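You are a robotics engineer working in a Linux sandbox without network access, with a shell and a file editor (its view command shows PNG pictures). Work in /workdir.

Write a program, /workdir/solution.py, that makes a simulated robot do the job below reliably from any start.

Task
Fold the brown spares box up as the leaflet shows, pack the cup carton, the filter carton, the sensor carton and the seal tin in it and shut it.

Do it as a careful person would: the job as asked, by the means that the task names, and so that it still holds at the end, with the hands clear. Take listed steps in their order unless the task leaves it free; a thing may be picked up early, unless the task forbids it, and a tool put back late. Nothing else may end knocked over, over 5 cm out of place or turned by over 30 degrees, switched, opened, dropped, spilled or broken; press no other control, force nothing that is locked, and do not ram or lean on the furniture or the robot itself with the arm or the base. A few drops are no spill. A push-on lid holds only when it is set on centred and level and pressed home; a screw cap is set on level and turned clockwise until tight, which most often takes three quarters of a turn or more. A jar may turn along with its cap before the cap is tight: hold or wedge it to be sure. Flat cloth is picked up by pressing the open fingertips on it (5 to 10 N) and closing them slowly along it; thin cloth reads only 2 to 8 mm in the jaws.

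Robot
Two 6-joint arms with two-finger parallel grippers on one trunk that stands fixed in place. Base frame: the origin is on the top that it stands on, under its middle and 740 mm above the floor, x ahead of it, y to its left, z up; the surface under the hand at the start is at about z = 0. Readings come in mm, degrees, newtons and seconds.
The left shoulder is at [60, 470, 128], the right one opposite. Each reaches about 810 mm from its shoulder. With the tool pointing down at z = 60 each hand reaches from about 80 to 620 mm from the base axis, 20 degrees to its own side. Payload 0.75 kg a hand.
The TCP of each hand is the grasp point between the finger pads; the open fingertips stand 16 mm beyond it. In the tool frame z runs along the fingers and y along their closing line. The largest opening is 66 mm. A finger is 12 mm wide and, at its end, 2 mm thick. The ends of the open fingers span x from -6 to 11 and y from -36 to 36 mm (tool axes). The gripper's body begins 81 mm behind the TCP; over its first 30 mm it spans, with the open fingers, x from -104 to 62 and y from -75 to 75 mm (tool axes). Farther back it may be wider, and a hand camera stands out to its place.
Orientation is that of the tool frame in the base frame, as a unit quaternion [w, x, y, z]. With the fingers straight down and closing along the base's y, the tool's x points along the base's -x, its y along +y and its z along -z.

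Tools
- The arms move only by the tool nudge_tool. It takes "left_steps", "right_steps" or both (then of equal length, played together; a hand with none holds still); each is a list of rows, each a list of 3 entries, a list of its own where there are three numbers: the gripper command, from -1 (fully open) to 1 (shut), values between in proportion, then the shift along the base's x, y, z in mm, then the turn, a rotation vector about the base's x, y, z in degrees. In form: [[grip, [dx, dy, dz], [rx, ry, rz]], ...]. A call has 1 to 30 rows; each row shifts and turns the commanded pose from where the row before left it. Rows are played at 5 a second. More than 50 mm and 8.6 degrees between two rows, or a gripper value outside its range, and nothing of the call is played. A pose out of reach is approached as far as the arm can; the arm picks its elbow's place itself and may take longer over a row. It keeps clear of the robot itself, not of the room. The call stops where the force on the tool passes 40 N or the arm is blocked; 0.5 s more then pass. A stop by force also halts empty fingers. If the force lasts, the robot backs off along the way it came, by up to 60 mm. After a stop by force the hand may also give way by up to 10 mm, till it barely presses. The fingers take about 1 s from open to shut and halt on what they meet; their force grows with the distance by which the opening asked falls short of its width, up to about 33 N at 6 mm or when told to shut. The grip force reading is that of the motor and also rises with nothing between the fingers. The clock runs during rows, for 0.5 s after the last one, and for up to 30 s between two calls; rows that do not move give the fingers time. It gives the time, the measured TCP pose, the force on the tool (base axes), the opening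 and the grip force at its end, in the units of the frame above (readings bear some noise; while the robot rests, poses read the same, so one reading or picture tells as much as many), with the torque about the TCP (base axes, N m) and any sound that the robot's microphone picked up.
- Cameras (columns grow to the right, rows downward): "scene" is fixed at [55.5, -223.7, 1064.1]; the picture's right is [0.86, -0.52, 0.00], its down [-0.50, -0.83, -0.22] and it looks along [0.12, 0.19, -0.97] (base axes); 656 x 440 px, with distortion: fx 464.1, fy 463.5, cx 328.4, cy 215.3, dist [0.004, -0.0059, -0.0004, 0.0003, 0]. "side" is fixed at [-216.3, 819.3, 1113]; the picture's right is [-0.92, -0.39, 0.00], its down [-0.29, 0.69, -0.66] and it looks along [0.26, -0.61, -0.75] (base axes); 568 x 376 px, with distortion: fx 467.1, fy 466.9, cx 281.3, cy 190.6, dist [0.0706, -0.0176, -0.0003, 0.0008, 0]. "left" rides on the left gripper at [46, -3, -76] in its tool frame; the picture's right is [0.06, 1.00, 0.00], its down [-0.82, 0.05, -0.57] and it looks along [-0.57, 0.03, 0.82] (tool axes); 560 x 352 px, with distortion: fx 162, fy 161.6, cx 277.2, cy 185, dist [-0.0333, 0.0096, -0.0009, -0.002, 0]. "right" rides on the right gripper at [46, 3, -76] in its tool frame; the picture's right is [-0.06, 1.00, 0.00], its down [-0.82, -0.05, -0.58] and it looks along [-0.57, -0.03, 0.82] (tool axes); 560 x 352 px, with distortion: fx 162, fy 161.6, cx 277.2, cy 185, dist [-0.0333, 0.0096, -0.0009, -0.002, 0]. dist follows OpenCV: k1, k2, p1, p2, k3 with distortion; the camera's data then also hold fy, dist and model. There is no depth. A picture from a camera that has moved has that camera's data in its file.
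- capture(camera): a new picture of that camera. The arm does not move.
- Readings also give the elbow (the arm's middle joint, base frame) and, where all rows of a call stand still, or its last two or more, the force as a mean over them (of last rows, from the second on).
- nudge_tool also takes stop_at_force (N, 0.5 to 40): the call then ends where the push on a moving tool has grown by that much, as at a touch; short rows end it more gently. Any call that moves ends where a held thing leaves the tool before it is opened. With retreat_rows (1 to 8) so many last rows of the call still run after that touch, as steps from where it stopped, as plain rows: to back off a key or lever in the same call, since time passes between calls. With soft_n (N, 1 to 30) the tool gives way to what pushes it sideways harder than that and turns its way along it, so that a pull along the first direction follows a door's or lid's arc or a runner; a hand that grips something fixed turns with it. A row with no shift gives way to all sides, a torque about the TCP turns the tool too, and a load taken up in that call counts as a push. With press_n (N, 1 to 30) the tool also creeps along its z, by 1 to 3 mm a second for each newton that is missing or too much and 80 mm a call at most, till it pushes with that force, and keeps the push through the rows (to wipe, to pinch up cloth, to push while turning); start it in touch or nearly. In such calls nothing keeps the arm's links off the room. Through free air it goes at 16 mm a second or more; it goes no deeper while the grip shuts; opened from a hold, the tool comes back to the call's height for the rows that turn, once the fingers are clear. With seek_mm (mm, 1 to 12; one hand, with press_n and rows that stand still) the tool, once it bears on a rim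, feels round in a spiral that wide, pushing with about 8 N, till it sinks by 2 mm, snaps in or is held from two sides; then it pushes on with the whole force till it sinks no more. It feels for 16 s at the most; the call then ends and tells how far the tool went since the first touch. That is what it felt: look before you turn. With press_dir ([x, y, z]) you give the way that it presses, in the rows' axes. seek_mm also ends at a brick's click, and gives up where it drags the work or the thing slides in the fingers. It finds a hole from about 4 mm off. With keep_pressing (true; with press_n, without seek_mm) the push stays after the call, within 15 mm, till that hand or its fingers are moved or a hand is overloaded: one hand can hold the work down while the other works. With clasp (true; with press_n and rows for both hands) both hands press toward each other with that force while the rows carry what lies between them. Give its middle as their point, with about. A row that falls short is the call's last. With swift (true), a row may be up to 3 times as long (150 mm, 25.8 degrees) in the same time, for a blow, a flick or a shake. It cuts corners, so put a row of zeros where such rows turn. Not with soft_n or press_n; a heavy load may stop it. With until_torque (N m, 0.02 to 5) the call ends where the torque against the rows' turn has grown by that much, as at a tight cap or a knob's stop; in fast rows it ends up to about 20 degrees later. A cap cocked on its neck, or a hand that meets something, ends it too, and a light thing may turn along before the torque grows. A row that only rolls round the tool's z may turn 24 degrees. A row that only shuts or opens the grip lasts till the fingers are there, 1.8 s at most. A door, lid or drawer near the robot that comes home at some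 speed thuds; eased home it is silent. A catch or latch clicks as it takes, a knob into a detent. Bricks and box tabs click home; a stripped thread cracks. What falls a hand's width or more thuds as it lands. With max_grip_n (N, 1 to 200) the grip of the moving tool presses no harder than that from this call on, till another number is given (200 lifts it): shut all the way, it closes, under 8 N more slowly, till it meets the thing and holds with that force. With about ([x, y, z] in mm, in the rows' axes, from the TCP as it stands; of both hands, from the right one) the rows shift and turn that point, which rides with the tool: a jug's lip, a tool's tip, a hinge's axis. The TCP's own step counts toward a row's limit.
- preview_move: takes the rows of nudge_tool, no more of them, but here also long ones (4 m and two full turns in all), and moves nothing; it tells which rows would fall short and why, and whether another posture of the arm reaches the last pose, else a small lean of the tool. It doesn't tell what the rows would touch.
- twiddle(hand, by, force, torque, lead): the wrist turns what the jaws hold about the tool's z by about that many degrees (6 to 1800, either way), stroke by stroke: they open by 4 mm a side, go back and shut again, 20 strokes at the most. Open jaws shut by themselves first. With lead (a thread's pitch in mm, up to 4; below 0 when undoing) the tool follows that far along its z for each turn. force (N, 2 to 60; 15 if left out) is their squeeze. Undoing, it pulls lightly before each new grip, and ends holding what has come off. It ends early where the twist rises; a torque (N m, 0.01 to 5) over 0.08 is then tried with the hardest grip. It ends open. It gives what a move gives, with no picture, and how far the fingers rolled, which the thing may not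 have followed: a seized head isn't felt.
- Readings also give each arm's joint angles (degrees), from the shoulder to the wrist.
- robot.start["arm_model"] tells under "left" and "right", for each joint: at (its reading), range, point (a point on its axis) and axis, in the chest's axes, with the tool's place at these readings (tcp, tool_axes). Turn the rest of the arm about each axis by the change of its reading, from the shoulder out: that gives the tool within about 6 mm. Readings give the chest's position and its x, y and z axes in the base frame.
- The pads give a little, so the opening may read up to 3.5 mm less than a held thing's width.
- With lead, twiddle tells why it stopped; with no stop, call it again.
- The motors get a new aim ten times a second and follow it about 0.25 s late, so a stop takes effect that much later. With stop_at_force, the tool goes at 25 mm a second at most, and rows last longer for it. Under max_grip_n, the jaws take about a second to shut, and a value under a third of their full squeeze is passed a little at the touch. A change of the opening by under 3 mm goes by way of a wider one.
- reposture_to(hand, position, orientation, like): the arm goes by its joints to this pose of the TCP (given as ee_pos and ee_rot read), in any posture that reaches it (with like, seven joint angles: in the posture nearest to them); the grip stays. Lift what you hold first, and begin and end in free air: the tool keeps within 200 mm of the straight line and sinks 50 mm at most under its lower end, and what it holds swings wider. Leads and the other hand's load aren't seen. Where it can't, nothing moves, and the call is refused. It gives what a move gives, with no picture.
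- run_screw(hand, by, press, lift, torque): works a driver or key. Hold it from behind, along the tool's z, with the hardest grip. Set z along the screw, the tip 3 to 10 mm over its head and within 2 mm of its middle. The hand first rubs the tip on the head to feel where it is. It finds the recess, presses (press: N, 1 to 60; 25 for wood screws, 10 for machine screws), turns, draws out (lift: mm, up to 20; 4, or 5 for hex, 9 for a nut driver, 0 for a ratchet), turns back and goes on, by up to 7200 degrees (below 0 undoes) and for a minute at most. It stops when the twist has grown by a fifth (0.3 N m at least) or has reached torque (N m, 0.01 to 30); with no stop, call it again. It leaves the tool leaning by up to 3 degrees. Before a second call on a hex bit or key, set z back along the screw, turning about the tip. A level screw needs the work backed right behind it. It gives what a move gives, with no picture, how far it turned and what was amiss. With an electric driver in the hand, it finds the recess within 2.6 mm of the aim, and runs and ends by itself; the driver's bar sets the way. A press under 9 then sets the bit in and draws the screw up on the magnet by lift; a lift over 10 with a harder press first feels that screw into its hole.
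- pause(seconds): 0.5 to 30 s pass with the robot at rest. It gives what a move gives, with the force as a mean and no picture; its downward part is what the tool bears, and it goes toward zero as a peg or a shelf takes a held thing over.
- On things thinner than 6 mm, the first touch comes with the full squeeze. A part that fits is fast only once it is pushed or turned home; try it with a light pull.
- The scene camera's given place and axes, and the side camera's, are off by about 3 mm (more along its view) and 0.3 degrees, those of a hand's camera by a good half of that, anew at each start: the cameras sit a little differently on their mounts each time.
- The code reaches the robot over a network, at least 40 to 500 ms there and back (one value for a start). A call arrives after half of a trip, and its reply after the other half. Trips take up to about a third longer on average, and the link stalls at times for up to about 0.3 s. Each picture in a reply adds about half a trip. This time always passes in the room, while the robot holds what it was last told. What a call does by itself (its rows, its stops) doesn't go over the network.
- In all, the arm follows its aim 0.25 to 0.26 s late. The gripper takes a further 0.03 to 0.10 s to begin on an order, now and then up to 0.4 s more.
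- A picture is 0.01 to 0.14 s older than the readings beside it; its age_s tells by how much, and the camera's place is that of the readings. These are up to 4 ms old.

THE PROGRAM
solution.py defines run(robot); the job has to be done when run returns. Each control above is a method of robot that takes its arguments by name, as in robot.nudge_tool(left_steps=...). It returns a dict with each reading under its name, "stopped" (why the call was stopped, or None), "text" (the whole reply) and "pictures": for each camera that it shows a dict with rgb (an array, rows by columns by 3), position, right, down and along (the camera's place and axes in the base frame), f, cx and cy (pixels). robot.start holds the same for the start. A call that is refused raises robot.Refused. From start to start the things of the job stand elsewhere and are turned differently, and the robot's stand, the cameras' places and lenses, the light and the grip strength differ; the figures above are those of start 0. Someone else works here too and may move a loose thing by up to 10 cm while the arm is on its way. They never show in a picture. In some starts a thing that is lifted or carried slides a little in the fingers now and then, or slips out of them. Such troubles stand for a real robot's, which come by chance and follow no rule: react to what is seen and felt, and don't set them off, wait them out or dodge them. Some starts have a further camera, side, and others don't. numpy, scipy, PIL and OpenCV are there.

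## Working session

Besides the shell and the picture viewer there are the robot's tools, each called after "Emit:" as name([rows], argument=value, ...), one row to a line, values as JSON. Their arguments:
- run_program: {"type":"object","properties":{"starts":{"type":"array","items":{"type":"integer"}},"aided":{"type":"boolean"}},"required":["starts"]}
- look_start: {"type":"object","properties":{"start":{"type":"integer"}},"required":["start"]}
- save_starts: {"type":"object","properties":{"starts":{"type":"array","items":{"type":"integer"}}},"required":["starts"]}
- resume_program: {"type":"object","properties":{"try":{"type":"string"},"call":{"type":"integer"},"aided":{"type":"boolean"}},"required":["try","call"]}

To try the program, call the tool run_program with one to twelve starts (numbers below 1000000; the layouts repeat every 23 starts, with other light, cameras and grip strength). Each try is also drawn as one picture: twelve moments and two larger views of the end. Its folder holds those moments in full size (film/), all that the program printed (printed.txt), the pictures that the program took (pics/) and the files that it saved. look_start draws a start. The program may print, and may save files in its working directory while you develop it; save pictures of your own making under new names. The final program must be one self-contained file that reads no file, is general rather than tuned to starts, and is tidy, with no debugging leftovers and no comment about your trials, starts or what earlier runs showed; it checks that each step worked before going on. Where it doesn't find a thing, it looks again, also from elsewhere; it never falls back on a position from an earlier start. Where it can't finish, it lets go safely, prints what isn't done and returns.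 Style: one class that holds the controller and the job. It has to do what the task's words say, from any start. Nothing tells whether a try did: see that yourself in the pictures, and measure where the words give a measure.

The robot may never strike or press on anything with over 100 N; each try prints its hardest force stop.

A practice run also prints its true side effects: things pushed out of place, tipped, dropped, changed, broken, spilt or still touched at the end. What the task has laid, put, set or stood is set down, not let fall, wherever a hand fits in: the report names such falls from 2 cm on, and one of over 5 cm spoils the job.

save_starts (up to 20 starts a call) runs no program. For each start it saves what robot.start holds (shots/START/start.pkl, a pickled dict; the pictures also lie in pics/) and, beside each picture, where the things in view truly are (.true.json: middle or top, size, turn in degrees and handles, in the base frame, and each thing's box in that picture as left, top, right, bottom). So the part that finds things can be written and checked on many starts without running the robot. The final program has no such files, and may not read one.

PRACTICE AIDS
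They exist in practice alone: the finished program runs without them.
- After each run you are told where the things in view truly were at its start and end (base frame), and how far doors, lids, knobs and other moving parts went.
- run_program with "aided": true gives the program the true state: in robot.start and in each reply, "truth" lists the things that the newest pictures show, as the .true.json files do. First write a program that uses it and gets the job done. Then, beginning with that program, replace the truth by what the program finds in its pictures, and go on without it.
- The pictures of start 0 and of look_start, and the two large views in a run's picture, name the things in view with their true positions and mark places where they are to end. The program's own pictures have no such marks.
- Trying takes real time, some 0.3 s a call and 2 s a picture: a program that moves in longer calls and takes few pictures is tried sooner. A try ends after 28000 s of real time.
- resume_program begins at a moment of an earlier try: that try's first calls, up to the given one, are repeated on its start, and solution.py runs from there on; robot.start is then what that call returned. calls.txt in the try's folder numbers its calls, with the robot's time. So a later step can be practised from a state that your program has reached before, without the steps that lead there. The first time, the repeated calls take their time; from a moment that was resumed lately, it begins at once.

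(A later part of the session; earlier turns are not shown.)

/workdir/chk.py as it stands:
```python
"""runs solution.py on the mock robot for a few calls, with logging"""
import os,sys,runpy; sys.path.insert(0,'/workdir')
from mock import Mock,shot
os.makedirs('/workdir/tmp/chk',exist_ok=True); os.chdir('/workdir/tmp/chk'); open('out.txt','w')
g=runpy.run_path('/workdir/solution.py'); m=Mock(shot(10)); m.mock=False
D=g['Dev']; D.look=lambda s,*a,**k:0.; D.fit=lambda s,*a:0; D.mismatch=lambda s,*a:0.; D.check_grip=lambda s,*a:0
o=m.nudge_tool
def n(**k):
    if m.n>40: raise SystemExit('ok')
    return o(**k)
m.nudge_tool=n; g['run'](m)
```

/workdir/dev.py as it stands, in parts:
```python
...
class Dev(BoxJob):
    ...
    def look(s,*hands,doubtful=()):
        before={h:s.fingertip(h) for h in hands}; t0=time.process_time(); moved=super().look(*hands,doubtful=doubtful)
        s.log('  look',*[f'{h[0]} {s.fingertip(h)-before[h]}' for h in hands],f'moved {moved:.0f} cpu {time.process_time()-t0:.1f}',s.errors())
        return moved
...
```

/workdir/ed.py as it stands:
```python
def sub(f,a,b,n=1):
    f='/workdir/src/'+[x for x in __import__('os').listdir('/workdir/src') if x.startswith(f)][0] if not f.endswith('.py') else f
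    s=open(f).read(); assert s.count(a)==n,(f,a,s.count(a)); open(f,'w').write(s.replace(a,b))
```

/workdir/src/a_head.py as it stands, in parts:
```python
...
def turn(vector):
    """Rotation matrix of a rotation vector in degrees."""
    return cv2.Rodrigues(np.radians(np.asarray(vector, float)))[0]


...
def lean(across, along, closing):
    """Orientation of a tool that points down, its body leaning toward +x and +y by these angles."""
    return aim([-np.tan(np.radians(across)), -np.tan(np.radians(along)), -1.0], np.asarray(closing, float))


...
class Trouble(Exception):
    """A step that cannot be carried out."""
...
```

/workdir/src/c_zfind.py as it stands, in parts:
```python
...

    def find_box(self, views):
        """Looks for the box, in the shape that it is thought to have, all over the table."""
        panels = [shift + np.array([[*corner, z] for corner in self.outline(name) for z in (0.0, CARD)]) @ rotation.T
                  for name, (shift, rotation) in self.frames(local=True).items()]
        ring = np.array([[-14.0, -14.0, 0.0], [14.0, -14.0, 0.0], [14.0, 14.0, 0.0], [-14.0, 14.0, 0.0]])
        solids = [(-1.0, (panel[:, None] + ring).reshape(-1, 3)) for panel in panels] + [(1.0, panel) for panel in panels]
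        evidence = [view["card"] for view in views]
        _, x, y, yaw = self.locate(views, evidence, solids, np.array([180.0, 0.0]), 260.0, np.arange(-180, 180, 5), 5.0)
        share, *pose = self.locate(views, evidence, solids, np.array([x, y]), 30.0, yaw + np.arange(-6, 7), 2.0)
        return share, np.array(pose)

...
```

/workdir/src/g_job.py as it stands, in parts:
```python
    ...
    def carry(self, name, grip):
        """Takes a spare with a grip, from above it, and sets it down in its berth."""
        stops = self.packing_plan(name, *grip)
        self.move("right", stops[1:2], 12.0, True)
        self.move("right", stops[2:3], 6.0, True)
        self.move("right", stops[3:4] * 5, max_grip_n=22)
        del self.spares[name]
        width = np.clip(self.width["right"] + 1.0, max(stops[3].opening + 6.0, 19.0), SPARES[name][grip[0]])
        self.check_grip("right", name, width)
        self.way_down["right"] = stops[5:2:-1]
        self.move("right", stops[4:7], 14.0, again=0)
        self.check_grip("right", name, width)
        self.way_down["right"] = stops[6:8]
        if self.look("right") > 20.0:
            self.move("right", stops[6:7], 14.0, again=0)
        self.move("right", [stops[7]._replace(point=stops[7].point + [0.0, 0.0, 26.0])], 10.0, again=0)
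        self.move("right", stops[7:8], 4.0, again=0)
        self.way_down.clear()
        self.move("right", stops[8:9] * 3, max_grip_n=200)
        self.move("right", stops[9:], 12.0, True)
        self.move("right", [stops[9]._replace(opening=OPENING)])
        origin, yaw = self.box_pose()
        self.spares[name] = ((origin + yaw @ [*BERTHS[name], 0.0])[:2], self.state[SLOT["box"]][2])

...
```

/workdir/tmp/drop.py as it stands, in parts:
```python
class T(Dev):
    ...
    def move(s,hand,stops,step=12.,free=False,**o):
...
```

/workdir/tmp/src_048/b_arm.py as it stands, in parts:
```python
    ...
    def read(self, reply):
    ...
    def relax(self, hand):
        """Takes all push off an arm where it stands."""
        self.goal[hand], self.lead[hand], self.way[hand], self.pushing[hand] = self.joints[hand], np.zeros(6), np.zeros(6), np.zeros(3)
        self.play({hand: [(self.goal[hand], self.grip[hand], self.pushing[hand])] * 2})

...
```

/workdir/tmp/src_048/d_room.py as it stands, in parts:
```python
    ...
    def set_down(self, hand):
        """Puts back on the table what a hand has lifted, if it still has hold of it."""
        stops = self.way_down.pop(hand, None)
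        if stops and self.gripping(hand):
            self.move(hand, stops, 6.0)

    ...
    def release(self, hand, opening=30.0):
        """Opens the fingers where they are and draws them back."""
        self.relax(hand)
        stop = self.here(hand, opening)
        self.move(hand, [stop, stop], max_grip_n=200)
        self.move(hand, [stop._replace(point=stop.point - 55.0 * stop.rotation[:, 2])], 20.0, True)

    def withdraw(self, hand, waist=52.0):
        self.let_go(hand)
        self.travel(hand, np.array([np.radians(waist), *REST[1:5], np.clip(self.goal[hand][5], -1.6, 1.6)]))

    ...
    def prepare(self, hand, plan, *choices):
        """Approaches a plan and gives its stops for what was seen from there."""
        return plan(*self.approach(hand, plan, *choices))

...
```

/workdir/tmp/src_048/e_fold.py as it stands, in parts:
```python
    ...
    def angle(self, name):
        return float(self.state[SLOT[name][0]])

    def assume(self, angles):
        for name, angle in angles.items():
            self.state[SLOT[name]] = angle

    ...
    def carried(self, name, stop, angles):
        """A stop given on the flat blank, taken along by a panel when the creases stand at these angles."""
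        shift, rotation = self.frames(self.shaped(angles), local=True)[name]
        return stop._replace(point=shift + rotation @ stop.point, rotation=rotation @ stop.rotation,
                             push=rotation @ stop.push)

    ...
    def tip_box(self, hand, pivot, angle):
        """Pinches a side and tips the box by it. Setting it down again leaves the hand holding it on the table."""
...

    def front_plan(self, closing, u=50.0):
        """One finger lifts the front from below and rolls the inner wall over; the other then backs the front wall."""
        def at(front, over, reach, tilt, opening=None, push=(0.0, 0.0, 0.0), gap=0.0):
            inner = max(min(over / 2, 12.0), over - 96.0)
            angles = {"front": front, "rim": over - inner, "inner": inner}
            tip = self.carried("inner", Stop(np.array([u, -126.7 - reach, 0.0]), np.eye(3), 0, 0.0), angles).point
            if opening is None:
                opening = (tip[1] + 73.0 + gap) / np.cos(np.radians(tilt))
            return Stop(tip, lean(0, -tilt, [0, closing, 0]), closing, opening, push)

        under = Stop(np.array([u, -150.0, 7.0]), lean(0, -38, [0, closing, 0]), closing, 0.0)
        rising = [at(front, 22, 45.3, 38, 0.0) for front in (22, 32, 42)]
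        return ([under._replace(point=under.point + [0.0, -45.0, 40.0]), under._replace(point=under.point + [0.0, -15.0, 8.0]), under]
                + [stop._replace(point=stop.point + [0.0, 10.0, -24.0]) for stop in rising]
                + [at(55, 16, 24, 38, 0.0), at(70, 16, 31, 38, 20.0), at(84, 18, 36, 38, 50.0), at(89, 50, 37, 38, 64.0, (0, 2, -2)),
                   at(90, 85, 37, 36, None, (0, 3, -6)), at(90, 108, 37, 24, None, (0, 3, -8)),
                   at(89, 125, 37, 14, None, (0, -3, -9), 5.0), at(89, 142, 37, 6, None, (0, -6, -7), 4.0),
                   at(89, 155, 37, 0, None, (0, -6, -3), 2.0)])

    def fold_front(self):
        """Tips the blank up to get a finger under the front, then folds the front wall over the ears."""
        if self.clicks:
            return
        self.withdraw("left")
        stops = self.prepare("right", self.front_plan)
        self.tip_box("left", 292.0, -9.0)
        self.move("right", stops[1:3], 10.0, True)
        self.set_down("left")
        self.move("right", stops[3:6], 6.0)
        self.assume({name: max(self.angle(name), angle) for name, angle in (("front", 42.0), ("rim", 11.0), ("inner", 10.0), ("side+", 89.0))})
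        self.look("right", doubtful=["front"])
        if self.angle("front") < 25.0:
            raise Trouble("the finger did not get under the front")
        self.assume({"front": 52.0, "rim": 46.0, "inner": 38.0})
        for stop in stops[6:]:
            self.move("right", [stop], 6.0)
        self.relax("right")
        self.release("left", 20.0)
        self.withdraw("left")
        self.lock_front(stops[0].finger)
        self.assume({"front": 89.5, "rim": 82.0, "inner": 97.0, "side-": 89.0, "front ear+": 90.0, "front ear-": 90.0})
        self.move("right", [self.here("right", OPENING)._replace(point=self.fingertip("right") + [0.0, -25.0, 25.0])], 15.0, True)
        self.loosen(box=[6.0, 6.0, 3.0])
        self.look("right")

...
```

```bash
cd /workdir && cat src/b_arm.py | sed -n 60,237p; sed -n 225,310p src/c_see.py
```

```text
    def solve(self, hand, position, rotation, near):
        """Joint readings at which the TCP truly has this pose."""
        q = near
        for _ in range(2):
            offset, shift, tilt = self.offsets(hand, q, self.state)
            q = self.inverse(hand, tilt.T @ (position - shift), tilt.T @ rotation, q + offset) - offset
        return q

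    @staticmethod
    def hand_balls(opening):
        return np.vstack([(FINGER + [0, opening / 2, 0, 0]) * [1, side, 1, 1] for side in (1, -1)] + [PALM])

    def within_reach(self, q):
        """Whether the joints can stand like this, with the open hand as far from the arm's foot as the robot keeps it."""
        if np.any(q < LIMITS[:, 0]) or np.any(q > LIMITS[:, 1]):
            return False
        (position, rotation), own = self.chain("left", q)[:2], self.hand_balls(OPENING)
        x, y, z = (position + own[:, :3] @ rotation.T - [53.0, 477.0, 67.0]).T
        return (np.hypot(np.maximum(np.hypot(x, y) - 99.0, 0.0), np.maximum(z, 0.0)) - own[:, 3]).min() > 30.0

    # ------------------------------------------------------------------ talking to the robot

    def real(self, hand):
        """The robot's own name for a hand or a camera."""
        return HANDS[1 - HANDS.index(hand)] if self.mirrored and hand in HANDS else hand

    def read(self, reply):
        flip = MIRROR if self.mirrored else np.eye(3)
        for hand in HANDS:
            name = self.real(hand)
            rotation = Rotation.from_quat(np.roll(reply[name + "_ee_rot"], -1)).as_matrix()
            q = np.radians(np.delete(reply[name + "_joint angles"], 2))
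            position, axes_now, points, axes = self.chain(hand, q)
            slopes = np.vstack([np.cross(axes, position - points).T / 0.1, np.degrees(axes.T) / 0.14, np.degrees(np.eye(6)) / 0.11])
            misses = np.concatenate([(flip @ reply[name + "_ee_pos"] - position) / 0.1,
                                     turn_of(flip @ rotation @ flip @ axes_now.T) / 0.14, np.zeros(6)])
            self.joints[hand] = q + np.linalg.lstsq(slopes, misses, rcond=None)[0]
            self.width[hand] = reply[name + "_grip_width"]
            self.force[hand] = flip @ reply[name + "_contact_force"]
        self.clicks += reply["text"].count("click")

    def reposture(self, hand, q):
        """Goes to these joint readings by the joints; afterwards the commanded pose is known exactly."""
        flip = MIRROR if self.mirrored else np.eye(3)
        position, rotation = self.chain(hand, q)[:2]
        quaternion = np.roll(Rotation.from_matrix(flip @ rotation @ flip).as_quat(), 1)
        self.read(self.robot.reposture_to(hand=self.real(hand), position=(flip @ position).tolist(),
                                          orientation=quaternion.tolist(),
                                          like=np.insert(np.degrees(q), 2, 0.0).tolist()))
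        self.order[hand] = q.copy()
        self.goal[hand] = self.joints[hand].copy()
        self.way[hand] = np.zeros(6)

    def friction(self, hand, q, way):
        """By how much each joint's command has to lead it to keep it moving this way."""
        lag = self.lag[hand].copy()
        lag[:, 1] -= np.array([0.3, 2.45]) * self.moments(hand, q)[0]
        return np.radians(lag[0] * (1 + way) / 2 + lag[1] * (1 - way) / 2)

    def at_ease(self, hand):
        """The command under which an arm stays where it is and pushes on nothing."""
        return self.joints[hand] + self.friction(hand, self.joints[hand], np.zeros(6))

    def yielding(self, hand, q, push):
        """By how much each joint's command has to lead it for the fingertips to push with this force."""
        position, rotation, points, axes = self.chain(hand, q)
        torque = np.cross(axes, position + rotation @ TIP - points) @ push / 1000.0
        return torque / STIFFNESS

    def row_for(self, hand, q, opening, push):
        """The robot's rows for one entry of a track, with each joint's command leading it by its friction and by the push."""
        flip = MIRROR if self.mirrored else np.eye(3)
        lead = self.yielding(hand, q, push)
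        change = np.degrees(q + lead - self.goal[hand] - self.lead[hand])
        self.way[hand] = np.clip(self.way[hand] + change / 0.06, -1.0, 1.0)
        order = q + lead + self.friction(hand, q, self.way[hand])
        before, after = self.chain(hand, self.order[hand]), self.chain(hand, order)
        shift, twist = flip @ (after[0] - before[0]), turn_of(flip @ after[1] @ before[1].T @ flip)
        parts = int(max(np.linalg.norm(shift) / 49.0, np.linalg.norm(twist) / 8.5)) + 1
        self.goal[hand], self.lead[hand], self.order[hand], self.grip[hand] = q, lead, order, opening
        return [[float(np.clip(1.0 - 2.0 * opening / OPENING, -1.0, 1.0)), (shift / parts).tolist(), (twist / parts).tolist()]] * parts

    def play(self, tracks, free=False, again=4, **options):
        """Plays tracks of (joint readings, opening, push); moves through free air teach the joints' friction."""
        before_all = dict(self.joints)
        rows, entries = {hand: [] for hand in tracks}, []
        for index in range(max(map(len, tracks.values()))):
            new = {hand: self.row_for(hand, *track[min(index, len(track) - 1)]) for hand, track in tracks.items()}
            count = max(map(len, new.values()))
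            for hand, mine in new.items():
                rows[hand] += mine + [[mine[0][0], [0.0] * 3, [0.0] * 3]] * (count - len(mine))
            entries += [index] * count
        for first in range(0, len(entries), 30):
            reply = self.robot.nudge_tool(**{self.real(hand) + "_steps": mine[first:first + 30] for hand, mine in rows.items()}, **options)
            self.read(reply)
            if reply["stopped"] or "out of reach" in reply["text"]:
                self.order.update({hand: self.at_ease(hand) for hand in (HANDS if reply["stopped"] else tracks)})
                if not again or "left the tool" not in str(reply["stopped"]):
                    self.goal, self.pushing = dict(self.joints), {hand: np.zeros(3) for hand in HANDS}
                    raise Trouble(reply["stopped"] or "a pose was out of reach")
                row = re.search(r"row (\d+)", reply["stopped"])
                done = entries[min(first + (int(row[1]) if row else 30), len(entries)) - 1]
                rest = {hand: [(self.goal[hand], self.grip[hand], self.pushing[hand])] for hand in HANDS}
                rest.update({hand: track[min(done, len(track) - 1):] for hand, track in tracks.items()})
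                return self.play(rest, False, again - 1, **options)
        for hand in tracks if free else ():
            short = np.degrees(self.goal[hand] - self.joints[hand])
            moved = np.degrees(np.abs(self.joints[hand] - before_all[hand])) > 0.1
            for row, way in enumerate((1, -1)):
                self.lag[hand][row] += 0.6 * np.clip(short, -0.6, 0.6) * (self.way[hand] == way) * (moved | (short * way > 0))

    # ------------------------------------------------------------------ moves

    def box_pose(self, state=None):
        x, y, yaw = (self.state if state is None else state)[SLOT["box"]]
        return np.array([x, y, 0.0]), about(2, np.radians(yaw))

    def place(self, point, rotation, finger=0, opening=0.0):
        """Pose of the TCP that brings a fingertip (+1, -1; 0 for the middle) to a point of the box frame."""
        origin, yaw = self.box_pose()
        return origin + yaw @ (point - rotation @ (TIP + [0.0, finger * opening / 2, 0.0])), yaw @ rotation

    def fingertip(self, hand, finger=0):
        """Where a fingertip is, in the box frame."""
        origin, yaw = self.box_pose()
        position, rotation = self.tool(hand)
        return yaw.T @ (position + rotation @ (TIP + [0.0, finger * self.width[hand] / 2, 0.0]) - origin)

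    def here(self, hand, opening):
        """The stop at which a hand stands."""
        return Stop(self.fingertip(hand), self.box_pose()[1].T @ self.tool(hand, self.goal[hand])[1], 0, opening)

    def wait(self, seconds):
        self.read(self.robot.pause(seconds=seconds))

    def relax(self, hand):
        """Takes all push off an arm where it stands."""
        self.goal[hand], self.lead[hand], self.way[hand], self.pushing[hand] = self.joints[hand], np.zeros(6), np.zeros(6), np.zeros(3)
        self.play({hand: [(self.goal[hand], self.grip[hand], self.pushing[hand])] * 2})

    def track(self, hand, stops, step=12.0):
        """Rows through stops of (pose, opening, push in the base frame), in straight lines of the fingertips."""
        q, opening, push = self.goal[hand], self.grip[hand], self.pushing[hand]
        position, rotation = self.tool(hand, q)
        rows = []
        for (new_position, new_rotation), new_opening, new_push in stops:
            tip, new_tip = position + rotation @ TIP, new_position + new_rotation @ TIP
            swing = turn_of(new_rotation @ rotation.T)
            count = int(max(np.linalg.norm(new_tip - tip) / step, np.linalg.norm(swing) / min(6.5, step / 2),
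                            abs(new_opening - opening) / 14.0, np.linalg.norm(new_push - push) / 2.5)) + 1
            for share in np.arange(1, count + 1) / count:
                now = turn(swing * share) @ rotation
                q = np.clip(self.solve(hand, tip + (new_tip - tip) * share - now @ TIP, now, q), *ENDS.T)
                rows.append((q, opening + (new_opening - opening) * share, push + (new_push - push) * share))
            position, rotation, opening, push = new_position, new_rotation, new_opening, new_push
        self.pushing[hand] = push
        return rows

    def move(self, hand, stops, step=12.0, free=False, **options):
        """Goes through stops of (point, rotation, finger, opening, push), all in the box frame."""
        yaw = self.box_pose()[1]
        stops = [(self.place(*stop[:4]), stop.opening, yaw @ stop.push) for stop in stops]
        self.play({hand: self.track(hand, stops, step)}, free, **options)

    def move_both(self, left, right, step=12.0):
        """Takes each hand to a stop, both in the same time."""
        yaw = self.box_pose()[1]
        tracks = {hand: self.track(hand, [(self.place(*stop[:4]), stop.opening, yaw @ stop.push)], step)
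                  for hand, stop in zip(HANDS, (left, right))}
        count = max(map(len, tracks.values()))
        self.play({hand: [track[index * len(track) // count] for index in range(count)] for hand, track in tracks.items()})

    def swing(self, hand, start, end):
        """Joint readings for the rows that take the joints straight from one posture to another."""
        poses = [self.chain(hand, start + (end - start) * share) for share in np.linspace(0.0, 1.0, 13)]
        count = int(12 * max(max(np.linalg.norm(b[0] - a[0]) / 30.0, np.linalg.norm(turn_of(b[1] @ a[1].T)) / 6.5)
                             for a, b in zip(poses, poses[1:]))) + 1
        return [start + (end - start) * share for share in np.arange(1, count + 1) / count]
        prior = np.zeros((total, total))
        prior[:size, :size] = np.linalg.inv(self.cover)
        jolts = [[0.7] * 3 + [0.15] * 3 if view["name"] in HANDS else [0.5] * 3 + [0.02] * 3 for view in views]
        prior[size:, size:] = np.diag(1.0 / np.ravel(jolts) ** 2)
        change = np.zeros(total)
        for radius in radii:
            slopes, offsets = [], []
            state = self.state + change[:size]
            for index, view in enumerate(views):
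                view["jolt"] = change[size + 6 * index:size + 6 * index + 6]
                edges = self.seen_edges(view, state)
                offset, found = self.edge_offsets(view, edges, radius)
                by_state, by_camera = self.edge_slopes(view, edges, state)
                slope = np.zeros((len(offset), total))
                slope[:, :size], slope[:, size + 6 * index:size + 6 * index + 6] = by_state, by_camera
                slopes.append(slope[found])
                offsets.append(offset[found])
            slope, offset = np.nan_to_num(np.concatenate(slopes)), np.concatenate(offsets)
            step, noise = np.zeros(total), max(1.0, radius / 2.5)
            for scale in (3.0, 2.0, 1.5, 1.0, 1.0, 1.0):
                weight = 1.0 / (1.0 + ((offset - slope @ step) / (scale * noise)) ** 2) ** 2 / (1.3 * noise) ** 2
                information = prior + slope.T @ (slope * weight[:, None])
                step = np.linalg.solve(information, slope.T @ (weight * offset) - prior @ change)
            change += step
        self.state = self.state + change[:size]
        self.cover = np.linalg.inv(information)[:size, :size]

    def loosen(self, **spreads):
        """Allows for things having moved."""
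        for name, spread in spreads.items():
            slot = SLOT[name]
            self.cover[slot, slot] += np.square(spread)

    def mismatch(self, views):
        """The share of the box's silhouette in which the pictures show something else."""
        covered = np.concatenate([view["card"][self.silhouette(view, self.state)] for view in views])
        return ((covered < 0).sum() + 1) / ((covered != 0).sum() + 1)

    def measure(self, views, name, *next_ones):
        """Tries a crease at all angles, with the next one turning back as far: (gain in card that is explained, best angles)."""
        shift, rotation = self.frames()[name]
        middle = shift + rotation @ [*PANELS[name][1], 0.0] / 2 + rotation @ [*PANELS[name][2], 0.0] / 2
        grains = [max(np.linalg.norm(self.camera(view)[0] - middle), 120.0) / view["focus"][0] for view in views]

        def angles(angle):
            return {name: angle, **{other: self.angle(other) + self.angle(name) - angle for other in next_ones}}

        def area(angle):
            state = self.shaped(angles(angle))
            return sum(view["card"][self.silhouette(view, state)].sum() * grain ** 2 for view, grain in zip(views, grains))

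        best = max(np.arange(0.0, 112.0, 3.0), key=area)
        return (abs(best - self.angle(name)) > 4.0) * (area(best) - area(self.angle(name))) / len(views), angles(best)

    def look(self, *hands, doubtful=()):
        """Fits the estimate to new pictures; the doubtful creases may stand at any angle. Gives how far the box has moved."""
        fixed = [self.capture(name) for name in (self.fixed if doubtful or not hands else self.fixed[:1])]
        views = fixed + [self.capture(hand) for hand in hands]
        self.loosen(box=[4.0, 4.0, 1.5], **{hand: WANDER for hand in hands},
                    **{name: [6.0 if name in doubtful else 1.5] for name in CREASES
                       if name in doubtful or name in ("back", "lid") and self.angle(name) > 5.0})
        start, cover = self.state.copy(), self.cover

        def refit(angles, pose):
            self.state, self.cover = start.copy(), cover
            self.assume({**angles, "box": pose})
            self.fit(views)

        self.fit(views)
        trials = [(name,) for name in doubtful] + [(PANELS[name][0], name) for name in doubtful if PANELS[name][0] in doubtful]
        for _ in range(2 * len(doubtful)):
            gain, angles = max((self.measure(views, *names) for names in trials), key=lambda entry: entry[0])
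            if gain < 250.0:
                break
            refit({name: angles.get(name, self.angle(name)) for name in doubtful}, start[SLOT["box"]])
        mismatch, kept = self.mismatch(fixed), (self.state, self.cover)
        if mismatch > 0.07:
            refit({name: self.angle(name) for name in doubtful}, self.find_box(fixed)[1])
            if self.mismatch(fixed) > 0.8 * mismatch:
                self.state, self.cover = kept
        return self.offset(self.state[SLOT["box"]], start[SLOT["box"]])

    @staticmethod
    def offset(pose, other):
        """How far the corners of the box lie apart in two poses, roughly."""
        return np.hypot(np.linalg.norm(pose[:2] - other[:2]), 2.5 * (pose[2] - other[2]))
```

```bash
cd /workdir && grep -n "STEP\|TROUBLE" runs/050_start134/out.txt | cut -c1-140 | tail -8; python3 show.py 050_start134 205 235 1 2>&1 | cut -c1-170 | tail -40
```

```text
44:[149] STEP 6 fold_ear front + t 287 box [208.5  90.1   0.2]
48:[165] STEP 7 fold_ear front - t 333 box [207.4  91.9   0.3]
52:[181] STEP 8 fold_front t 382 box [206.2  92.4  -0.1]
59:[222] TROUBLE the left hand does not hold the folded front wall
71:[267] TROUBLE stopped in row 15 (left hand): the force on the tool passed its limit at 40 N (the readings are from after the stop); the c
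85:[326] TROUBLE stopped in row 15 (left hand): the force on the tool passed its limit at 40 N (the readings are from after the stop); the c
99:[385] TROUBLE stopped in row 15 (left hand): the force on the tool passed its limit at 40 N (the readings are from after the stop); the c
113:[444] TROUBLE stopped in row 15 (left hand): the force on the tool passed its limit at 40 N (the readings are from after the stop); the 
205 fold_front16 r [49.3 -71.7 90.] err[-1 -1 -2] F[-6 -12 0] w49.8 box[206 97 -1 0] front=89 fe-=89
206 fold_front16 r [49.8 -43.3 77.7] err[0 -2 -3] F[-4 -16 3] w63.7 box[206 97 -1 0] front=91 rim=38 inner=13 s-=80 fe-=95 fe+=92
207 fold_front16 r [49.1 -30.5 52.1] err[-1 -2 -5] F[-3 -13 6] w55.3 box[206 97 -1 0] rim=79 s-=88 fe-=97
208 fold_front16 r [48.5 -28.4 38.7] err[-1 -1 -1] F[5 11 2] w51.2 box[206 97 -1 0] rim=97 inner=11 s-=91 fe-=93 fe+=90 STOP
209 fold_front16 l [93.3 15.5 23.7] err[0 3 -1] F[11 -9 21] w1.9 r [48.6 -29.7 36.2] err[-1 -2 -4] F[-3 -9 5] w50.5 box[206 97 -1 0] inner=14
210 fold_front16 r [48.6 -38.8 20.5] err[-1 -5 -9] F[-6 -11 4] w45.7 box[206 97 -1 0] rim=99 inner=40 fe-=90
211 fold_front16 r [52. -47.6 9.3] err[2 -7 -12] F[-3 -4 2] w36.8 box[206 97 -1 0] inner=60
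212 fold_front16 r [51.9 -50.2 9.8] err[2 -3 -7] F[-6 -11 0] w28.6 box[205 95 0 0] front=89 inner=62
213 fold_front17.relax3 r [51.8 -49.8 8.7] err[0 1 -1] F[5 13 0] w27.7 box[205 95 0 0] rim=97
214 fold_front18.release2.relax3 l [91.5 14.9 23.4] err[0 0 0] F[2 -3 -2] w1.9 box[205 95 0 0]
215 fold_front18.release4 l [82.2 14.7 23.4] err[0 0 0] F[3 -3 1] w20.3 box[205 89 -1 3] front=86 rim=74 inner=70 back=-2
216 fold_front18.release5 l [80.1 41.7 69.5] err[-2 0 -2] F[7 -8 -3] w20.3 box[205 89 -1 3]
217 fold_front19.withdraw2.travel35 l [48.5 96.5 280.8] err[-1 2 1] F[1 0 -7] w20.3 box[205 90 -1 3] rim=63 inner=83 lid=-2
218 fold_front20.lock_front7 r [48.8 -52.9 6.2] err[-2 -1 -1] F[7 20 2] w33.8 box[203 85 0 3] inner=84
219 fold_front20.lock_front8 r [48.5 -63.3 6.3] err[-2 -2 -1] F[2 9 -2] w32.5 box[202 76 0 3] rim=57 inner=91
220 fold_front20.lock_front11 r [53.1 -63.4 6.2] err[2 -2 -1] F[-6 -16 1] w31.9 box[207 77 -1 3] rim=54 inner=94
221 fold_front20.lock_front11 r [53. -62.7 6.2] err[2 -1 -1] F[-6 -16 2] w32.0 box[207 78 -1 3] inner=96
222 fold_front20.lock_front11 r [53.2 -62.7 6.2] err[2 -1 -1] F[-6 -16 4] w31.5 box[208 78 -1 3] rim=52
223 back_off11.reposture5 box[208 78 -1 3]
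224 back_off10.release2.relax3 r [53.2 -62.7 6.] err[0 0 0] F[6 16 5] w31.6 box[208 78 -1 3]
225 back_off10.release4 r [53.9 -46.4 4.5] err[1 -1 -2] F[0 -1 1] w65.9 box[208 82 -1 0] front=55 rim=55 inner=57 back=0 lid=-0 s-=85 fe-=84 s+=85 fe+=84
226 back_off10.release5 r [53. -48.1 57.4] err[0 -2 -4] F[0 0 -7] w65.9 box[208 86 -1 0] front=52
227 back_off11.reposture5 box[208 86 -1 0]
228 ack_off12.park3.withdraw2.travel35 r [205.9 -416.7 286.9] err[-1 4 -1] F[11 4 8] w65.9 box[208 86 -1 0]
229 ack_off12.park3.withdraw2.travel35 l [168.4 244.6 279.9] err[3 -5 -1] F[-1 0 2] w20.3 box[208 86 -1 0]
234 fold_front4.withdraw2.travel35 l [47.1 102.4 276.6] err[0 -3 -4] F[-6 8 -9] w20.3 box[208 86 -1 0]
235 ront5.prepare2.approach11.travel35 r [48.9 -197.2 45.1] err[-1 -2 -2] F[2 1 5] w0.0 box[208 86 -1 0]
```

```bash
cd /workdir && cat mk.py | head -40; sed -n 1,200p dev.py | grep -n "def \|^class " ; cat tmp/drop.py
```

```text
"""python3 mk.py ['body of run(robot)' | - ] : dev solution with the sources frozen in"""
import sys,glob
src=''.join(open(f).read() for f in sorted(glob.glob('/workdir/src/*.py')))
body=sys.argv[1] if len(sys.argv)>1 else 'Dev(robot).run()'
tail=sys.stdin.read() if body=='-' else 'def run(robot):\n    '+body+'\n'
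open('/workdir/solution.py','w').write("import os; os.environ['OMP_NUM_THREADS']='1'; os.environ['OPENBLAS_NUM_THREADS']='1'\nFROZEN="+repr(src)+'\n'+open('/workdir/dev.py').read()+'\n'+tail)
compile(open('/workdir/solution.py').read(),'s','exec')
4:def source(parts=None):
12:def where():
18:def packed(r):
20:def unpacked(r):
22:class Rec:
23:    def __init__(s,robot):
27:    def __getattr__(s,n):
28:        def f(**k):
35:def readlog(d):
41:def truth_of(r,mirrored=False):
50:def short(k): return k.replace('front ear','fe').replace('back ear','be').replace('side','s').replace('wing','w')
51:class Dev(BoxJob):
52:    def __init__(s,robot,record=True):
57:    def log(s,*a): print(f'[{getattr(s.robot,"n",0)}]',*a,file=s.out,flush=True)
58:    def snap(s): return {k:v for k,v in s.__dict__.items() if k not in ('robot','out','edges','first','last_step') and not callable(v)}
59:    def truth(s): return truth_of(s.robot.last,s.mirrored)
60:    def errors(s):
63:    def steps(s): return list(super().steps())[s.first:s.last_step]
64:    def attempt(s,stage,step,arguments,creases):
71:    def look(s,*hands,doubtful=()):
75:    def resume(s,run,step,last=99):
78:    def load(s,run,call):
82:    def run(s):
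86:    def st(s,h,f=0,tag=''):
90:    def draw(s,view,state=None):
96:def grid(ims,cols,path,scale=1):
102:class Fake:
103:    def __init__(s,start): s.start=start; s.last=start; s.n=0
104:def shot(n): return pickle.load(open(f'/workdir/shots/{n}/start.pkl','rb'))
105:def lastrun(k=1): return sorted(glob.glob('/workdir/runs/*'))[-k]
106:def rundir(run): return sorted(glob.glob(f'/workdir/runs/{run}*'))[0]
108:def hull_points(opening):
119:def panel_gaps(j,pts,state=None):
125:def first_of(d): return int(open(d+'/first.txt').read()) if os.path.exists(d+'/first.txt') else 0
126:def entry(run,call):
128:def job_at(e,start=None):
133:def view_at(run,i,L=None):
class T(Dev):
    def carry(s,name,grip):
        s.dropping=name if name not in s.__dict__.setdefault('dropped',set()) else None
        return super().carry(name,grip)
    def move(s,hand,stops,step=12.,free=False,**o):
        if len(stops)==3 and step==14 and o.get('again')==0 and s.dropping:
            s.dropped.add(s.dropping); rng=np.random.default_rng(int(abs(s.state[0])*1e6)+len(s.dropped))
            at=rng.uniform(-135,0); origin,yaw=s.box_pose()
            rows=s.track(hand,[(s.place(*x[:4]),x.opening,yaw@x.push) for x in stops],step)
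            ys=[(yaw.T@(p+R@TIP-origin))[1] for p,R in (s.tool(hand,r[0]) for r in rows)]
            k=min(int(np.searchsorted(ys,at)),len(rows)-1)
            s.play({hand:rows[:k+1]+[(rows[k][0],OPENING,rows[k][2])]*5})
            s.wait(1); t=[x for x in s.robot.capture(camera='scene').get('truth',[]) if x['name']==s.dropping]
            if t:
                m=[1,-1 if s.mirrored else 1,1]; s.log('DROP',s.dropping,round(ys[k]),'lies',(yaw.T@(np.array(t[0]['centre'])*m-origin)).round(),'tilt',t[0].get('tilt'))
            else: s.log('DROP',s.dropping,round(ys[k]),'unseen')
            s.move(hand,[s.here(hand,stops[0].opening)]*4)
            raise Trouble('test drop')
        return super().move(hand,stops,step,free,**o)
def run(robot): T(robot).run()
```

```bash
cd /workdir && grep "STEP 1[3-9]\|TROUBLE\|DROP" runs/050_start137/out.txt | cut -c1-130; python3 show.py 050_start137 340 900 2>&1 | grep " back=" | cut -c1-170 | head -24
```

```text
[355] STEP 13 fold_flap t 694 box [187.4   3.9   5.7]
[374] STEP 14 pack cup carton t 734 box [186.1   2.7   6.1]
[387] DROP cup carton -71 lies [ -2. -89.  19.] tilt 90
[388] TROUBLE test drop
[423] TROUBLE stopped in row 3 (right hand): the force on the tool passed its limit at 46 N (the readings are from after the stop)
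[452] STEP 15 pack filter carton t 846 box [196.6   7.6   3. ]
[463] DROP filter carton -66 lies [  17. -114.   20.] tilt 160
[464] TROUBLE test drop
[493] STEP 16 pack sensor carton t 914 box [197.4   9.8   3.3]
[504] DROP sensor carton -21 lies [ 41. -25.  13.] tilt 0
[505] TROUBLE test drop
[545] STEP 17 pack seal tin t 994 box [197.6  -9.8   0.4]
[555] DROP seal tin -103 lies [ -82. -115.   10.] tilt 0
[556] TROUBLE test drop
[596] STEP 18 shut t 1083 box [192.7  19.8   4.9]
[618] TROUBLE stopped in row 10 (left hand): the force on the tool passed its limit at 40 N (the readings are from after the stop)
[646] TROUBLE stopped in row 3 (left hand): the force on the tool passed its limit at 40 N (the readings are from after the stop);
[665] TROUBLE the box has moved
[677] TROUBLE the right hand has no room for its work
[686] TROUBLE the right hand has no room for its work
340 fold_wing27.twist5 l [74.8 141. 114.9] err[2 2 -5] F[6 -11 1] w1.9 box[188 6 6 0] back=36 flap=-21 w+=141
342 fold_wing27.twist8 l [99. 127.9 169.4] err[0 -1 -4] F[0 -1 -6] w21.8 box[188 6 6 0] back=42 flap=-1 s+=91 w+=83
351 fold_wing32 l [99.9 172. 138.8] err[2 -1 -3] F[0 -2 -8] w50.9 box[187 5 7 0] back=36 w+=98
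368 fold_flap14.twist5 l [39.8 183.9 132.7] err[0 -2 1] F[0 9 0] w2.2 box[187 5 7 0] back=29 flap=105 be-=83
370 fold_flap14.twist8 l [10.9 156.1 184.] err[-2 0 0] F[3 11 -4] w24.0 box[186 5 7 0] back=37 lid=20 flap=61 be-=84
586 pack19.carry10 r [-39.1 -22.5 71.6] err[0 -2 -4] F[-3 -16 -4] w42.9 box[193 23 6 0] back=32
590 pack19.carry15 r [-40.9 -17.3 37.2] err[-2 4 3] F[1 6 6] w43.6 box[196 23 9 0] back=18 be+=85 be-=82
591 pack19.carry16 r [-39. -16.5 23.3] err[0 4 15] F[-1 3 24] w45.1 box[196 24 9 0] back=21
593 pack19.carry19 r [-39.9 -21.4 75.2] err[-1 0 -1] F[-1 -2 -7] w48.0 box[197 24 9 0] back=18
602 bring_box5.draw_box8 r [-0.6 -69.7 28.4] err[-1 -2 0] F[0 1 6] w34.1 box[197 24 9 0] back=21
603 bring_box5.draw_box9 r [-0.4 -68.7 27.9] err[0 0 0] F[-4 -6 5] w12.5 box[198 21 10 0] back=22
606 bring_box5.draw_box13.release4 r [0.9 -66.5 32.1] err[0 0 1] F[3 9 -1] w33.7 box[197 1 3 0] back=19
607 bring_box5.draw_box13.release5 r [-0.8 -67.5 85.7] err[-2 -1 0] F[-1 -2 -8] w33.6 box[197 1 3 0] back=17
627 ack_off12.park3.withdraw2.travel35 r [170.4 -367. 284.] err[-1 1 0] F[0 0 -8] w66.0 box[197 3 3 0] back=12
644 shut23 l [-4. 68.2 60.7] err[-4 13 0] F[-1 11 3] w62.0 box[198 2 3 0] back=90 lid=37 flap=48 w+=94 be-=90
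649 back_off10.release5 l [1.6 95.9 101.] err[2 1 -2] F[6 -8 -2] w65.4 box[202 -1 3 0] back=73 lid=25 be-=88
655 ack_off12.park3.withdraw2.travel35 l [201.6 334.4 279.2] err[1 -2 -2] F[-9 3 -8] w65.5 box[205 0 0 0] back=44 lid=15 flap=50 be-=86
662 _box7.prepare2.approach11.travel35 r [0.7 -64.5 77.7] err[1 4 0] F[1 2 6] w33.8 box[168 -37 -6 0] back=18 be+=80 be-=82
```

```bash
cd /workdir && cat > tmp/e.py <<'EOF'
from ed import sub
sub('c_zfind','''    def find_box(self, views):
        """Looks for the box, in the shape that it is thought to have, all over the table."""''','''    def find_box(self, views, near=(180.0, 0.0, 0.0), reach=260.0, swing=180):
        """Looks for the box, in the shape that it is thought to have, around a pose or else all over the table."""''')
sub('c_zfind','''np.array([180.0, 0.0]), 260.0, np.arange(-180, 180, 5), 5.0)''','''np.array(near[:2]), reach, near[2] + np.arange(-swing, swing, 5), 5.0)''')
sub('c_see','''self.find_box(fixed)[1])''','''self.find_box(fixed, start[SLOT["box"]], 130.0, 50)[1])''')
sub('g_job','''        width = np.clip(self.width["right"] + 1.0, max(stops[3].opening + 6.0, 19.0), SPARES[name][grip[0]])
''','''        width = SPARES[name][grip[0]]
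''')
old=open('src/e_fold.py').read()
a=old.index('    def front_plan('); b=old.index('        self.relax("right")\n        self.release("left", 20.0)')
new='''    def front_plan(self, closing, bent):
        """One finger lifts the flat front from below, or the jaws straddle the bent one. That finger
        rolls the inner wall over while the other backs the front wall."""
        def at(front, over, reach, tilt, opening=None, push=(0.0, 0.0, 0.0), gap=0.0):
            inner = max(min(over / 2, 12.0), over - 96.0)
            angles = {"front": front, "rim": over - inner, "inner": inner}
            tip = self.carried("inner", Stop(np.array([50.0, -126.7 - reach, 0.0]), np.eye(3), 0, 0.0), angles).point
            if opening is None:
                opening = ((turn([front, 0, 0]) @ (tip + [0.0, 73.0, 0.0]))[2] + gap) / np.sin(np.radians(front + tilt))
            return Stop(tip, lean(0, -tilt, [0, closing, 0]), closing, min(opening, 64.0), push)

        def shifted(stop, *shift):
            return stop._replace(point=stop.point + shift)

        rolling = [(89, 50, 37, 38, 64.0, (0, 2, -2)), (90, 85, 37, 36, None, (0, 3, -6)), (90, 108, 36, 24, None, (0, 3, -8)),
                   (89, 125, 34, 14, None, (0, -3, -9), 5.0), (89, 142, 33, 6, None, (0, -6, -7), 4.0), (89, 155, 33, 0, None, (0, -6, -3), 2.0)]
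        if bent:
            front, over = self.angle("front"), min(self.angle("rim") + self.angle("inner"), 120.0)
            astride = at(front, over, 34, 38, 64.0)
            rising = [at(angle, over, 34, tilt, None if over > 85.0 else 64.0, gap=6.0) for angle, tilt in np.linspace((front, 38), (89, 28), 3)]
            return ([shifted(astride, 0.0, -30.0, 45.0), shifted(astride, 0.0, -8.0, 12.0), astride] + rising
                    + [at(*stage) for stage in rolling if stage[1] > over - 10.0])
        under = Stop(np.array([50.0, -150.0, 7.0]), lean(0, -38, [0, closing, 0]), closing, 0.0)
        return ([shifted(under, 0.0, -45.0, 40.0), shifted(under, 0.0, -15.0, 8.0), under]
                + [shifted(at(front, 22, 45.3, 38, 0.0), 0.0, 10.0, -24.0) for front in (22, 32, 42)]
                + [at(*stage) for stage in [(55, 16, 24, 38, 0.0), (70, 16, 31, 38, 20.0), (84, 18, 36, 38, 50.0)] + rolling])

    def fold_front(self):
        """Tips the blank up to get a finger under the front, then folds the front wall over the ears."""
        if self.clicks:
            return
        bent = self.angle("front") > 25.0 and self.angle("rim") + self.angle("inner") > 35.0
        self.withdraw("left")
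        stops = self.prepare("right", self.front_plan, [(1, bent), (-1, bent)])
        self.tip_box("left", 292.0, 0.0 if bent else -9.0)
        self.move("right", stops[1:3], 10.0, True)
        self.set_down("left")
        self.move("right", stops[3:6], 6.0)
        if not bent:
            self.assume({"front": 42.0, "rim": 11.0, "inner": 10.0, "side+": 89.0})
            self.look("right", doubtful=["front"])
        if self.angle("front") < 25.0:
            raise Trouble("the finger did not get under the front")
        self.assume({"front": 52.0, "rim": 46.0, "inner": 38.0})
        for stop in stops[6:]:
            self.move("right", [stop], 6.0)
'''
open('src/e_fold.py','w').write(old[:a]+new+old[b:])
EOF
python3 -c "import sys; sys.path.insert(0,'.'); exec(open('tmp/e.py').read())"; sed -n 51,90p dev.py; grep -n "look\|est" runs/050_start134/out.txt | sed -n 28,40p | cut -c1-200
```

```text
class Dev(BoxJob):
    def __init__(s,robot,record=True):
        s.out=open('out.txt','a') if record else sys.stdout
        super().__init__(Rec(robot) if record else robot)
        s.first=0; s.last_step=99
        if record: s.robot.job=s; open('src.txt','w').write(SRC)
    def log(s,*a): print(f'[{getattr(s.robot,"n",0)}]',*a,file=s.out,flush=True)
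    def snap(s): return {k:v for k,v in s.__dict__.items() if k not in ('robot','out','edges','first','last_step') and not callable(v)}
    def truth(s): return truth_of(s.robot.last,s.mirrored)
    def errors(s):
        t=s.truth(); b=t.pop('box',None)
        return (f"dbox {s.state[SLOT['box']]-b[:3]} " if b else '')+' '.join(f'{short(k)} {s.angle(k):.0f}/{v:.0f}' for k,v in t.items() if abs(v-s.angle(k))>3.5)
    def steps(s): return list(super().steps())[s.first:s.last_step]
    def attempt(s,stage,step,arguments,creases):
        i=[x[2:4] for x in BoxJob.steps(s)].index((step,arguments))
        pickle.dump((s.robot.n,s.snap()),open(f'ck_{i}.pkl','wb')); s.index=i
        s.log('STEP',i,step.__name__,*arguments,'t',round(s.robot.time),'box',s.state[SLOT['box']])
        super().attempt(stage,step,arguments,creases)
        t=s.truth()
        if creases and t: s.log('  done',' '.join(f'{short(k)} {s.angle(k):.0f}/{t.get(k,np.nan):.0f}' for k in creases))
    def look(s,*hands,doubtful=()):
        before={h:s.fingertip(h) for h in hands}; t0=time.process_time(); moved=super().look(*hands,doubtful=doubtful)
        s.log('  look',*[f'{h[0]} {s.fingertip(h)-before[h]}' for h in hands],f'moved {moved:.0f} cpu {time.process_time()-t0:.1f}',s.errors())
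        return moved
    def resume(s,run,step,last=99):
        n,d=pickle.load(open(glob.glob(f'/workdir/runs/{run}*/ck_{step}.pkl')[0],'rb')); s.__dict__.update(d); s.robot.n=n; s.first=step; s.last_step=last; s.index=step-1
        open('first.txt','w').write(str(n)); s.begin=lambda:None; return s
    def load(s,run,call):
        e=entry(run,call); s.__dict__.update(e[3]); s.robot.n=call; open('first.txt','w').write(str(call))
        if 'time_s' in e[2]: s.read(e[2])
        return s
    def run(s):
        try: super().run()
        except Exception: s.log('CRASH',traceback.format_exc()); print('crash')
        s.log('END t',round(s.robot.time),s.errors())
    def st(s,h,f=0,tag=''):
        t=s.truth(); b=t.pop('box',None); o=s.__dict__.setdefault('_told',{})
        ch=' '.join(f"{short(k)}={v:.0f}" for k,v in t.items() if abs(v-o.get(k,0))>1.4); o.update({k:v for k,v in t.items() if abs(v-o.get(k,0))>1.4})
        s.log(tag,h[0],'tip',s.fingertip(h,f),'F',s.force[h].round(),'w',s.width[h],'box',b and [int(x) for x in b[:4]],ch)
    def draw(s,view,state=None):
64:[233]   look for seal tin scene 0.9 134 -189
66:[238]   look r [-3.4  0.8 -3.2] moved 1 cpu 0.1 dbox [3.  0.8 0.6] rim 77/55 inner 35/56 fe- 79/83 s+ 89/84 fe+ 79/83
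68:[242]   look l [-3.3  0.2 -2.8] moved 0 cpu 0.1 dbox [2.8 0.8 0.5] rim 77/55 inner 34/56 fe- 79/83 s+ 89/84 fe+ 79/83
69:[252]   look r [-10.7  -3.3   1.2] moved 10 cpu 0.3 dbox [2.5 0.8 0.5] rim 75/54 inner 36/55 fe+ 79/88
72:[276]   look moved 3 cpu 0.9 dbox [2.  1.3 0.5] s+ 89/84 fe+ 79/83
73:[278]   look for cup carton scene 0.91 138 -311
74:[278]   look for filter carton scene 0.93 197 -249
75:[278]   look for sensor carton scene 0.89 75 -253
76:[278]   look for seal tin scene 0.9 134 -190
78:[292]   look r [0.6 2.6 0.3] moved 4 cpu 0.1 dbox [ 2.5  1.5 -0.2] rim 102/56 inner -11/42 fe- 79/82 s+ 89/84 fe+ 79/82
80:[297]   look r [-1.  -0.3 -1.1] moved 0 cpu 0.1 dbox [ 2.3  1.4 -0.2] rim 101/56 inner -9/42 fe- 79/82 s+ 89/84
82:[301]   look l [-0.2 -1.7  0.6] moved 0 cpu 0.1 dbox [ 2.2  1.7 -0.2] rim 100/56 inner -9/42 fe- 79/82 s+ 89/84 fe+ 79/82
83:[311]   look r [-8.5 -3.6 -0. ] moved 8 cpu 0.3 dbox [1.6 1.7 0.1] rim 96/56 inner 14/42 fe+ 79/88
```

```bash
cd /workdir && python3 mk.py "j=Dev(robot).load('050_start134',233); j.first=8; j.last_step=9; j.begin=lambda:None; j.run()" && python3 chk.py
```

```text
ok
```

Emit:
resume_program(try="050_start134", call=233, aided=true)

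```text
start 134: the program ran to its end; ended at 921 s after 236 calls; force stops 0; side effects: none; picture: runs/052_start134/film.png
truly, at the start (base frame, mm): brown spares box middle [146.0, -144.0, 2.0], turned -165.0 degrees; cup carton middle [134.0, 312.0, 15.0], turned -42.0 degrees; brown spares box inside top [146.0, -146.0, 3.0], turned -165.0 degrees; filter carton middle [195.0, 250.0, 14.0], turned -51.0 degrees; sensor carton middle [72.0, 254.0, 14.0], turned -49.0 degrees; seal tin middle [132.0, 190.0, 14.0], turned -46.0 degrees; brown spares box lid flap middle [217.0, -407.0, 2.0], turned to 0.0 degrees (shut 90.0, open 0.0); brown spares box left lid wing middle [301.0, -298.0, 2.0], turned to 0.0 degrees (shut 90.0, open 0.0); brown spares box lid middle [194.0, -324.0, 2.0], turned to 0.0 degrees (shut 90.0, open 0.0); brown spares box left back ear middle [287.0, -205.0, 2.0], turned to 0.0 degrees (shut 90.0, open 0.0); spares tray middle [132.0, 252.0, 6.0], turned -46.0 degrees; brown spares box back wall middle [171.0, -237.0, 2.0], turned to -0.0 degrees (shut 90.0, open 0.0); brown spares box right lid wing middle [89.0, -355.0, 2.0], turned to 0.0 degrees (shut 90.0, open 0.0); brown spares box left side middle [262.0, -113.0, 2.0], turned to 0.0 degrees (shut 90.0, open 0.0); brown spares box right back ear middle [54.0, -267.0, 2.0], turned to 0.0 degrees (shut 90.0, open 0.0)
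truly, at the end (base frame, mm): brown spares box middle [217.0, -76.0, 2.0], turned 179.0 degrees; cup carton middle [134.0, 312.0, 15.0], turned -42.0 degrees; brown spares box inside top [217.0, -78.0, 3.0], turned 179.0 degrees; filter carton middle [195.0, 250.0, 14.0], turned -51.0 degrees; sensor carton middle [72.0, 254.0, 14.0], turned -49.0 degrees; seal tin middle [132.0, 190.0, 14.0], turned -46.0 degrees; brown spares box left lid wing middle [324.0, -267.0, 2.0], turned to 0.3 degrees (shut 90.0, open 0.0); brown spares box lid flap middle [213.0, -349.0, 2.0], turned to 1.0 degrees (shut 90.0, open 0.0); brown spares box left back ear middle [289.0, -150.0, 28.0], turned to 79.8 degrees (shut 90.0, open 0.0); brown spares box lid middle [214.0, -263.0, 2.0], turned to -0.0 degrees (shut 90.0, open 0.0); brown spares box back wall middle [216.0, -172.0, 2.0], turned to 0.0 degrees (shut 90.0, open 0.0); brown spares box left side middle [316.0, -78.0, 26.0], turned to 84.2 degrees (shut 90.0, open 0.0); spares tray middle [132.0, 252.0, 6.0], turned -46.0 degrees; brown spares box right back ear middle [144.0, -148.0, 28.0], turned to 79.7 degrees (shut 90.0, open 0.0); brown spares box right lid wing middle [104.0, -264.0, 2.0], turned to 0.6 degrees (shut 90.0, open 0.0); brown spares box left front ear middle [288.0, -6.0, 28.0], turned to 82.8 degrees (shut 90.0, open 0.0)
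truly, parts that move: brown spares box lid flap turns from 90 (shut) to 0 (open) degrees: 0 at the start, 0 to 1.1 on the way, 1 at the end; brown spares box left lid wing turns from 90 (shut) to 0 (open) degrees: 0 at the start, 0 to 0.4 on the way, 0.3 at the end; brown spares box lid turns from 90 (shut) to 0 (open) degrees: 0 at the start, -1.5 to 0 on the way, -0 at the end; brown spares box left back ear turns from 90 (shut) to 0 (open) degrees: 0 at the start, 0 to 80.7 on the way, 79.8 at the end; brown spares box back wall turns from 90 (shut) to 0 (open) degrees: -0 at the start, -2.4 to 0.6 on the way, 0 at the end; brown spares box right lid wing turns from 90 (shut) to 0 (open) degrees: 0 at the start, 0 to 0.6 on the way, 0.6 at the end; brown spares box left side turns from 90 (shut) to 0 (open) degrees: 0 at the start, 0 to 92 on the way, 84.2 at the end; brown spares box right back ear turns from 90 (shut) to 0 (open) degrees: 0 at the start, 0 to 80.6 on the way, 79.7 at the end
Stopped, because the left hand does not hold the folded front wall. Not done: fold and lock the front wall.
```

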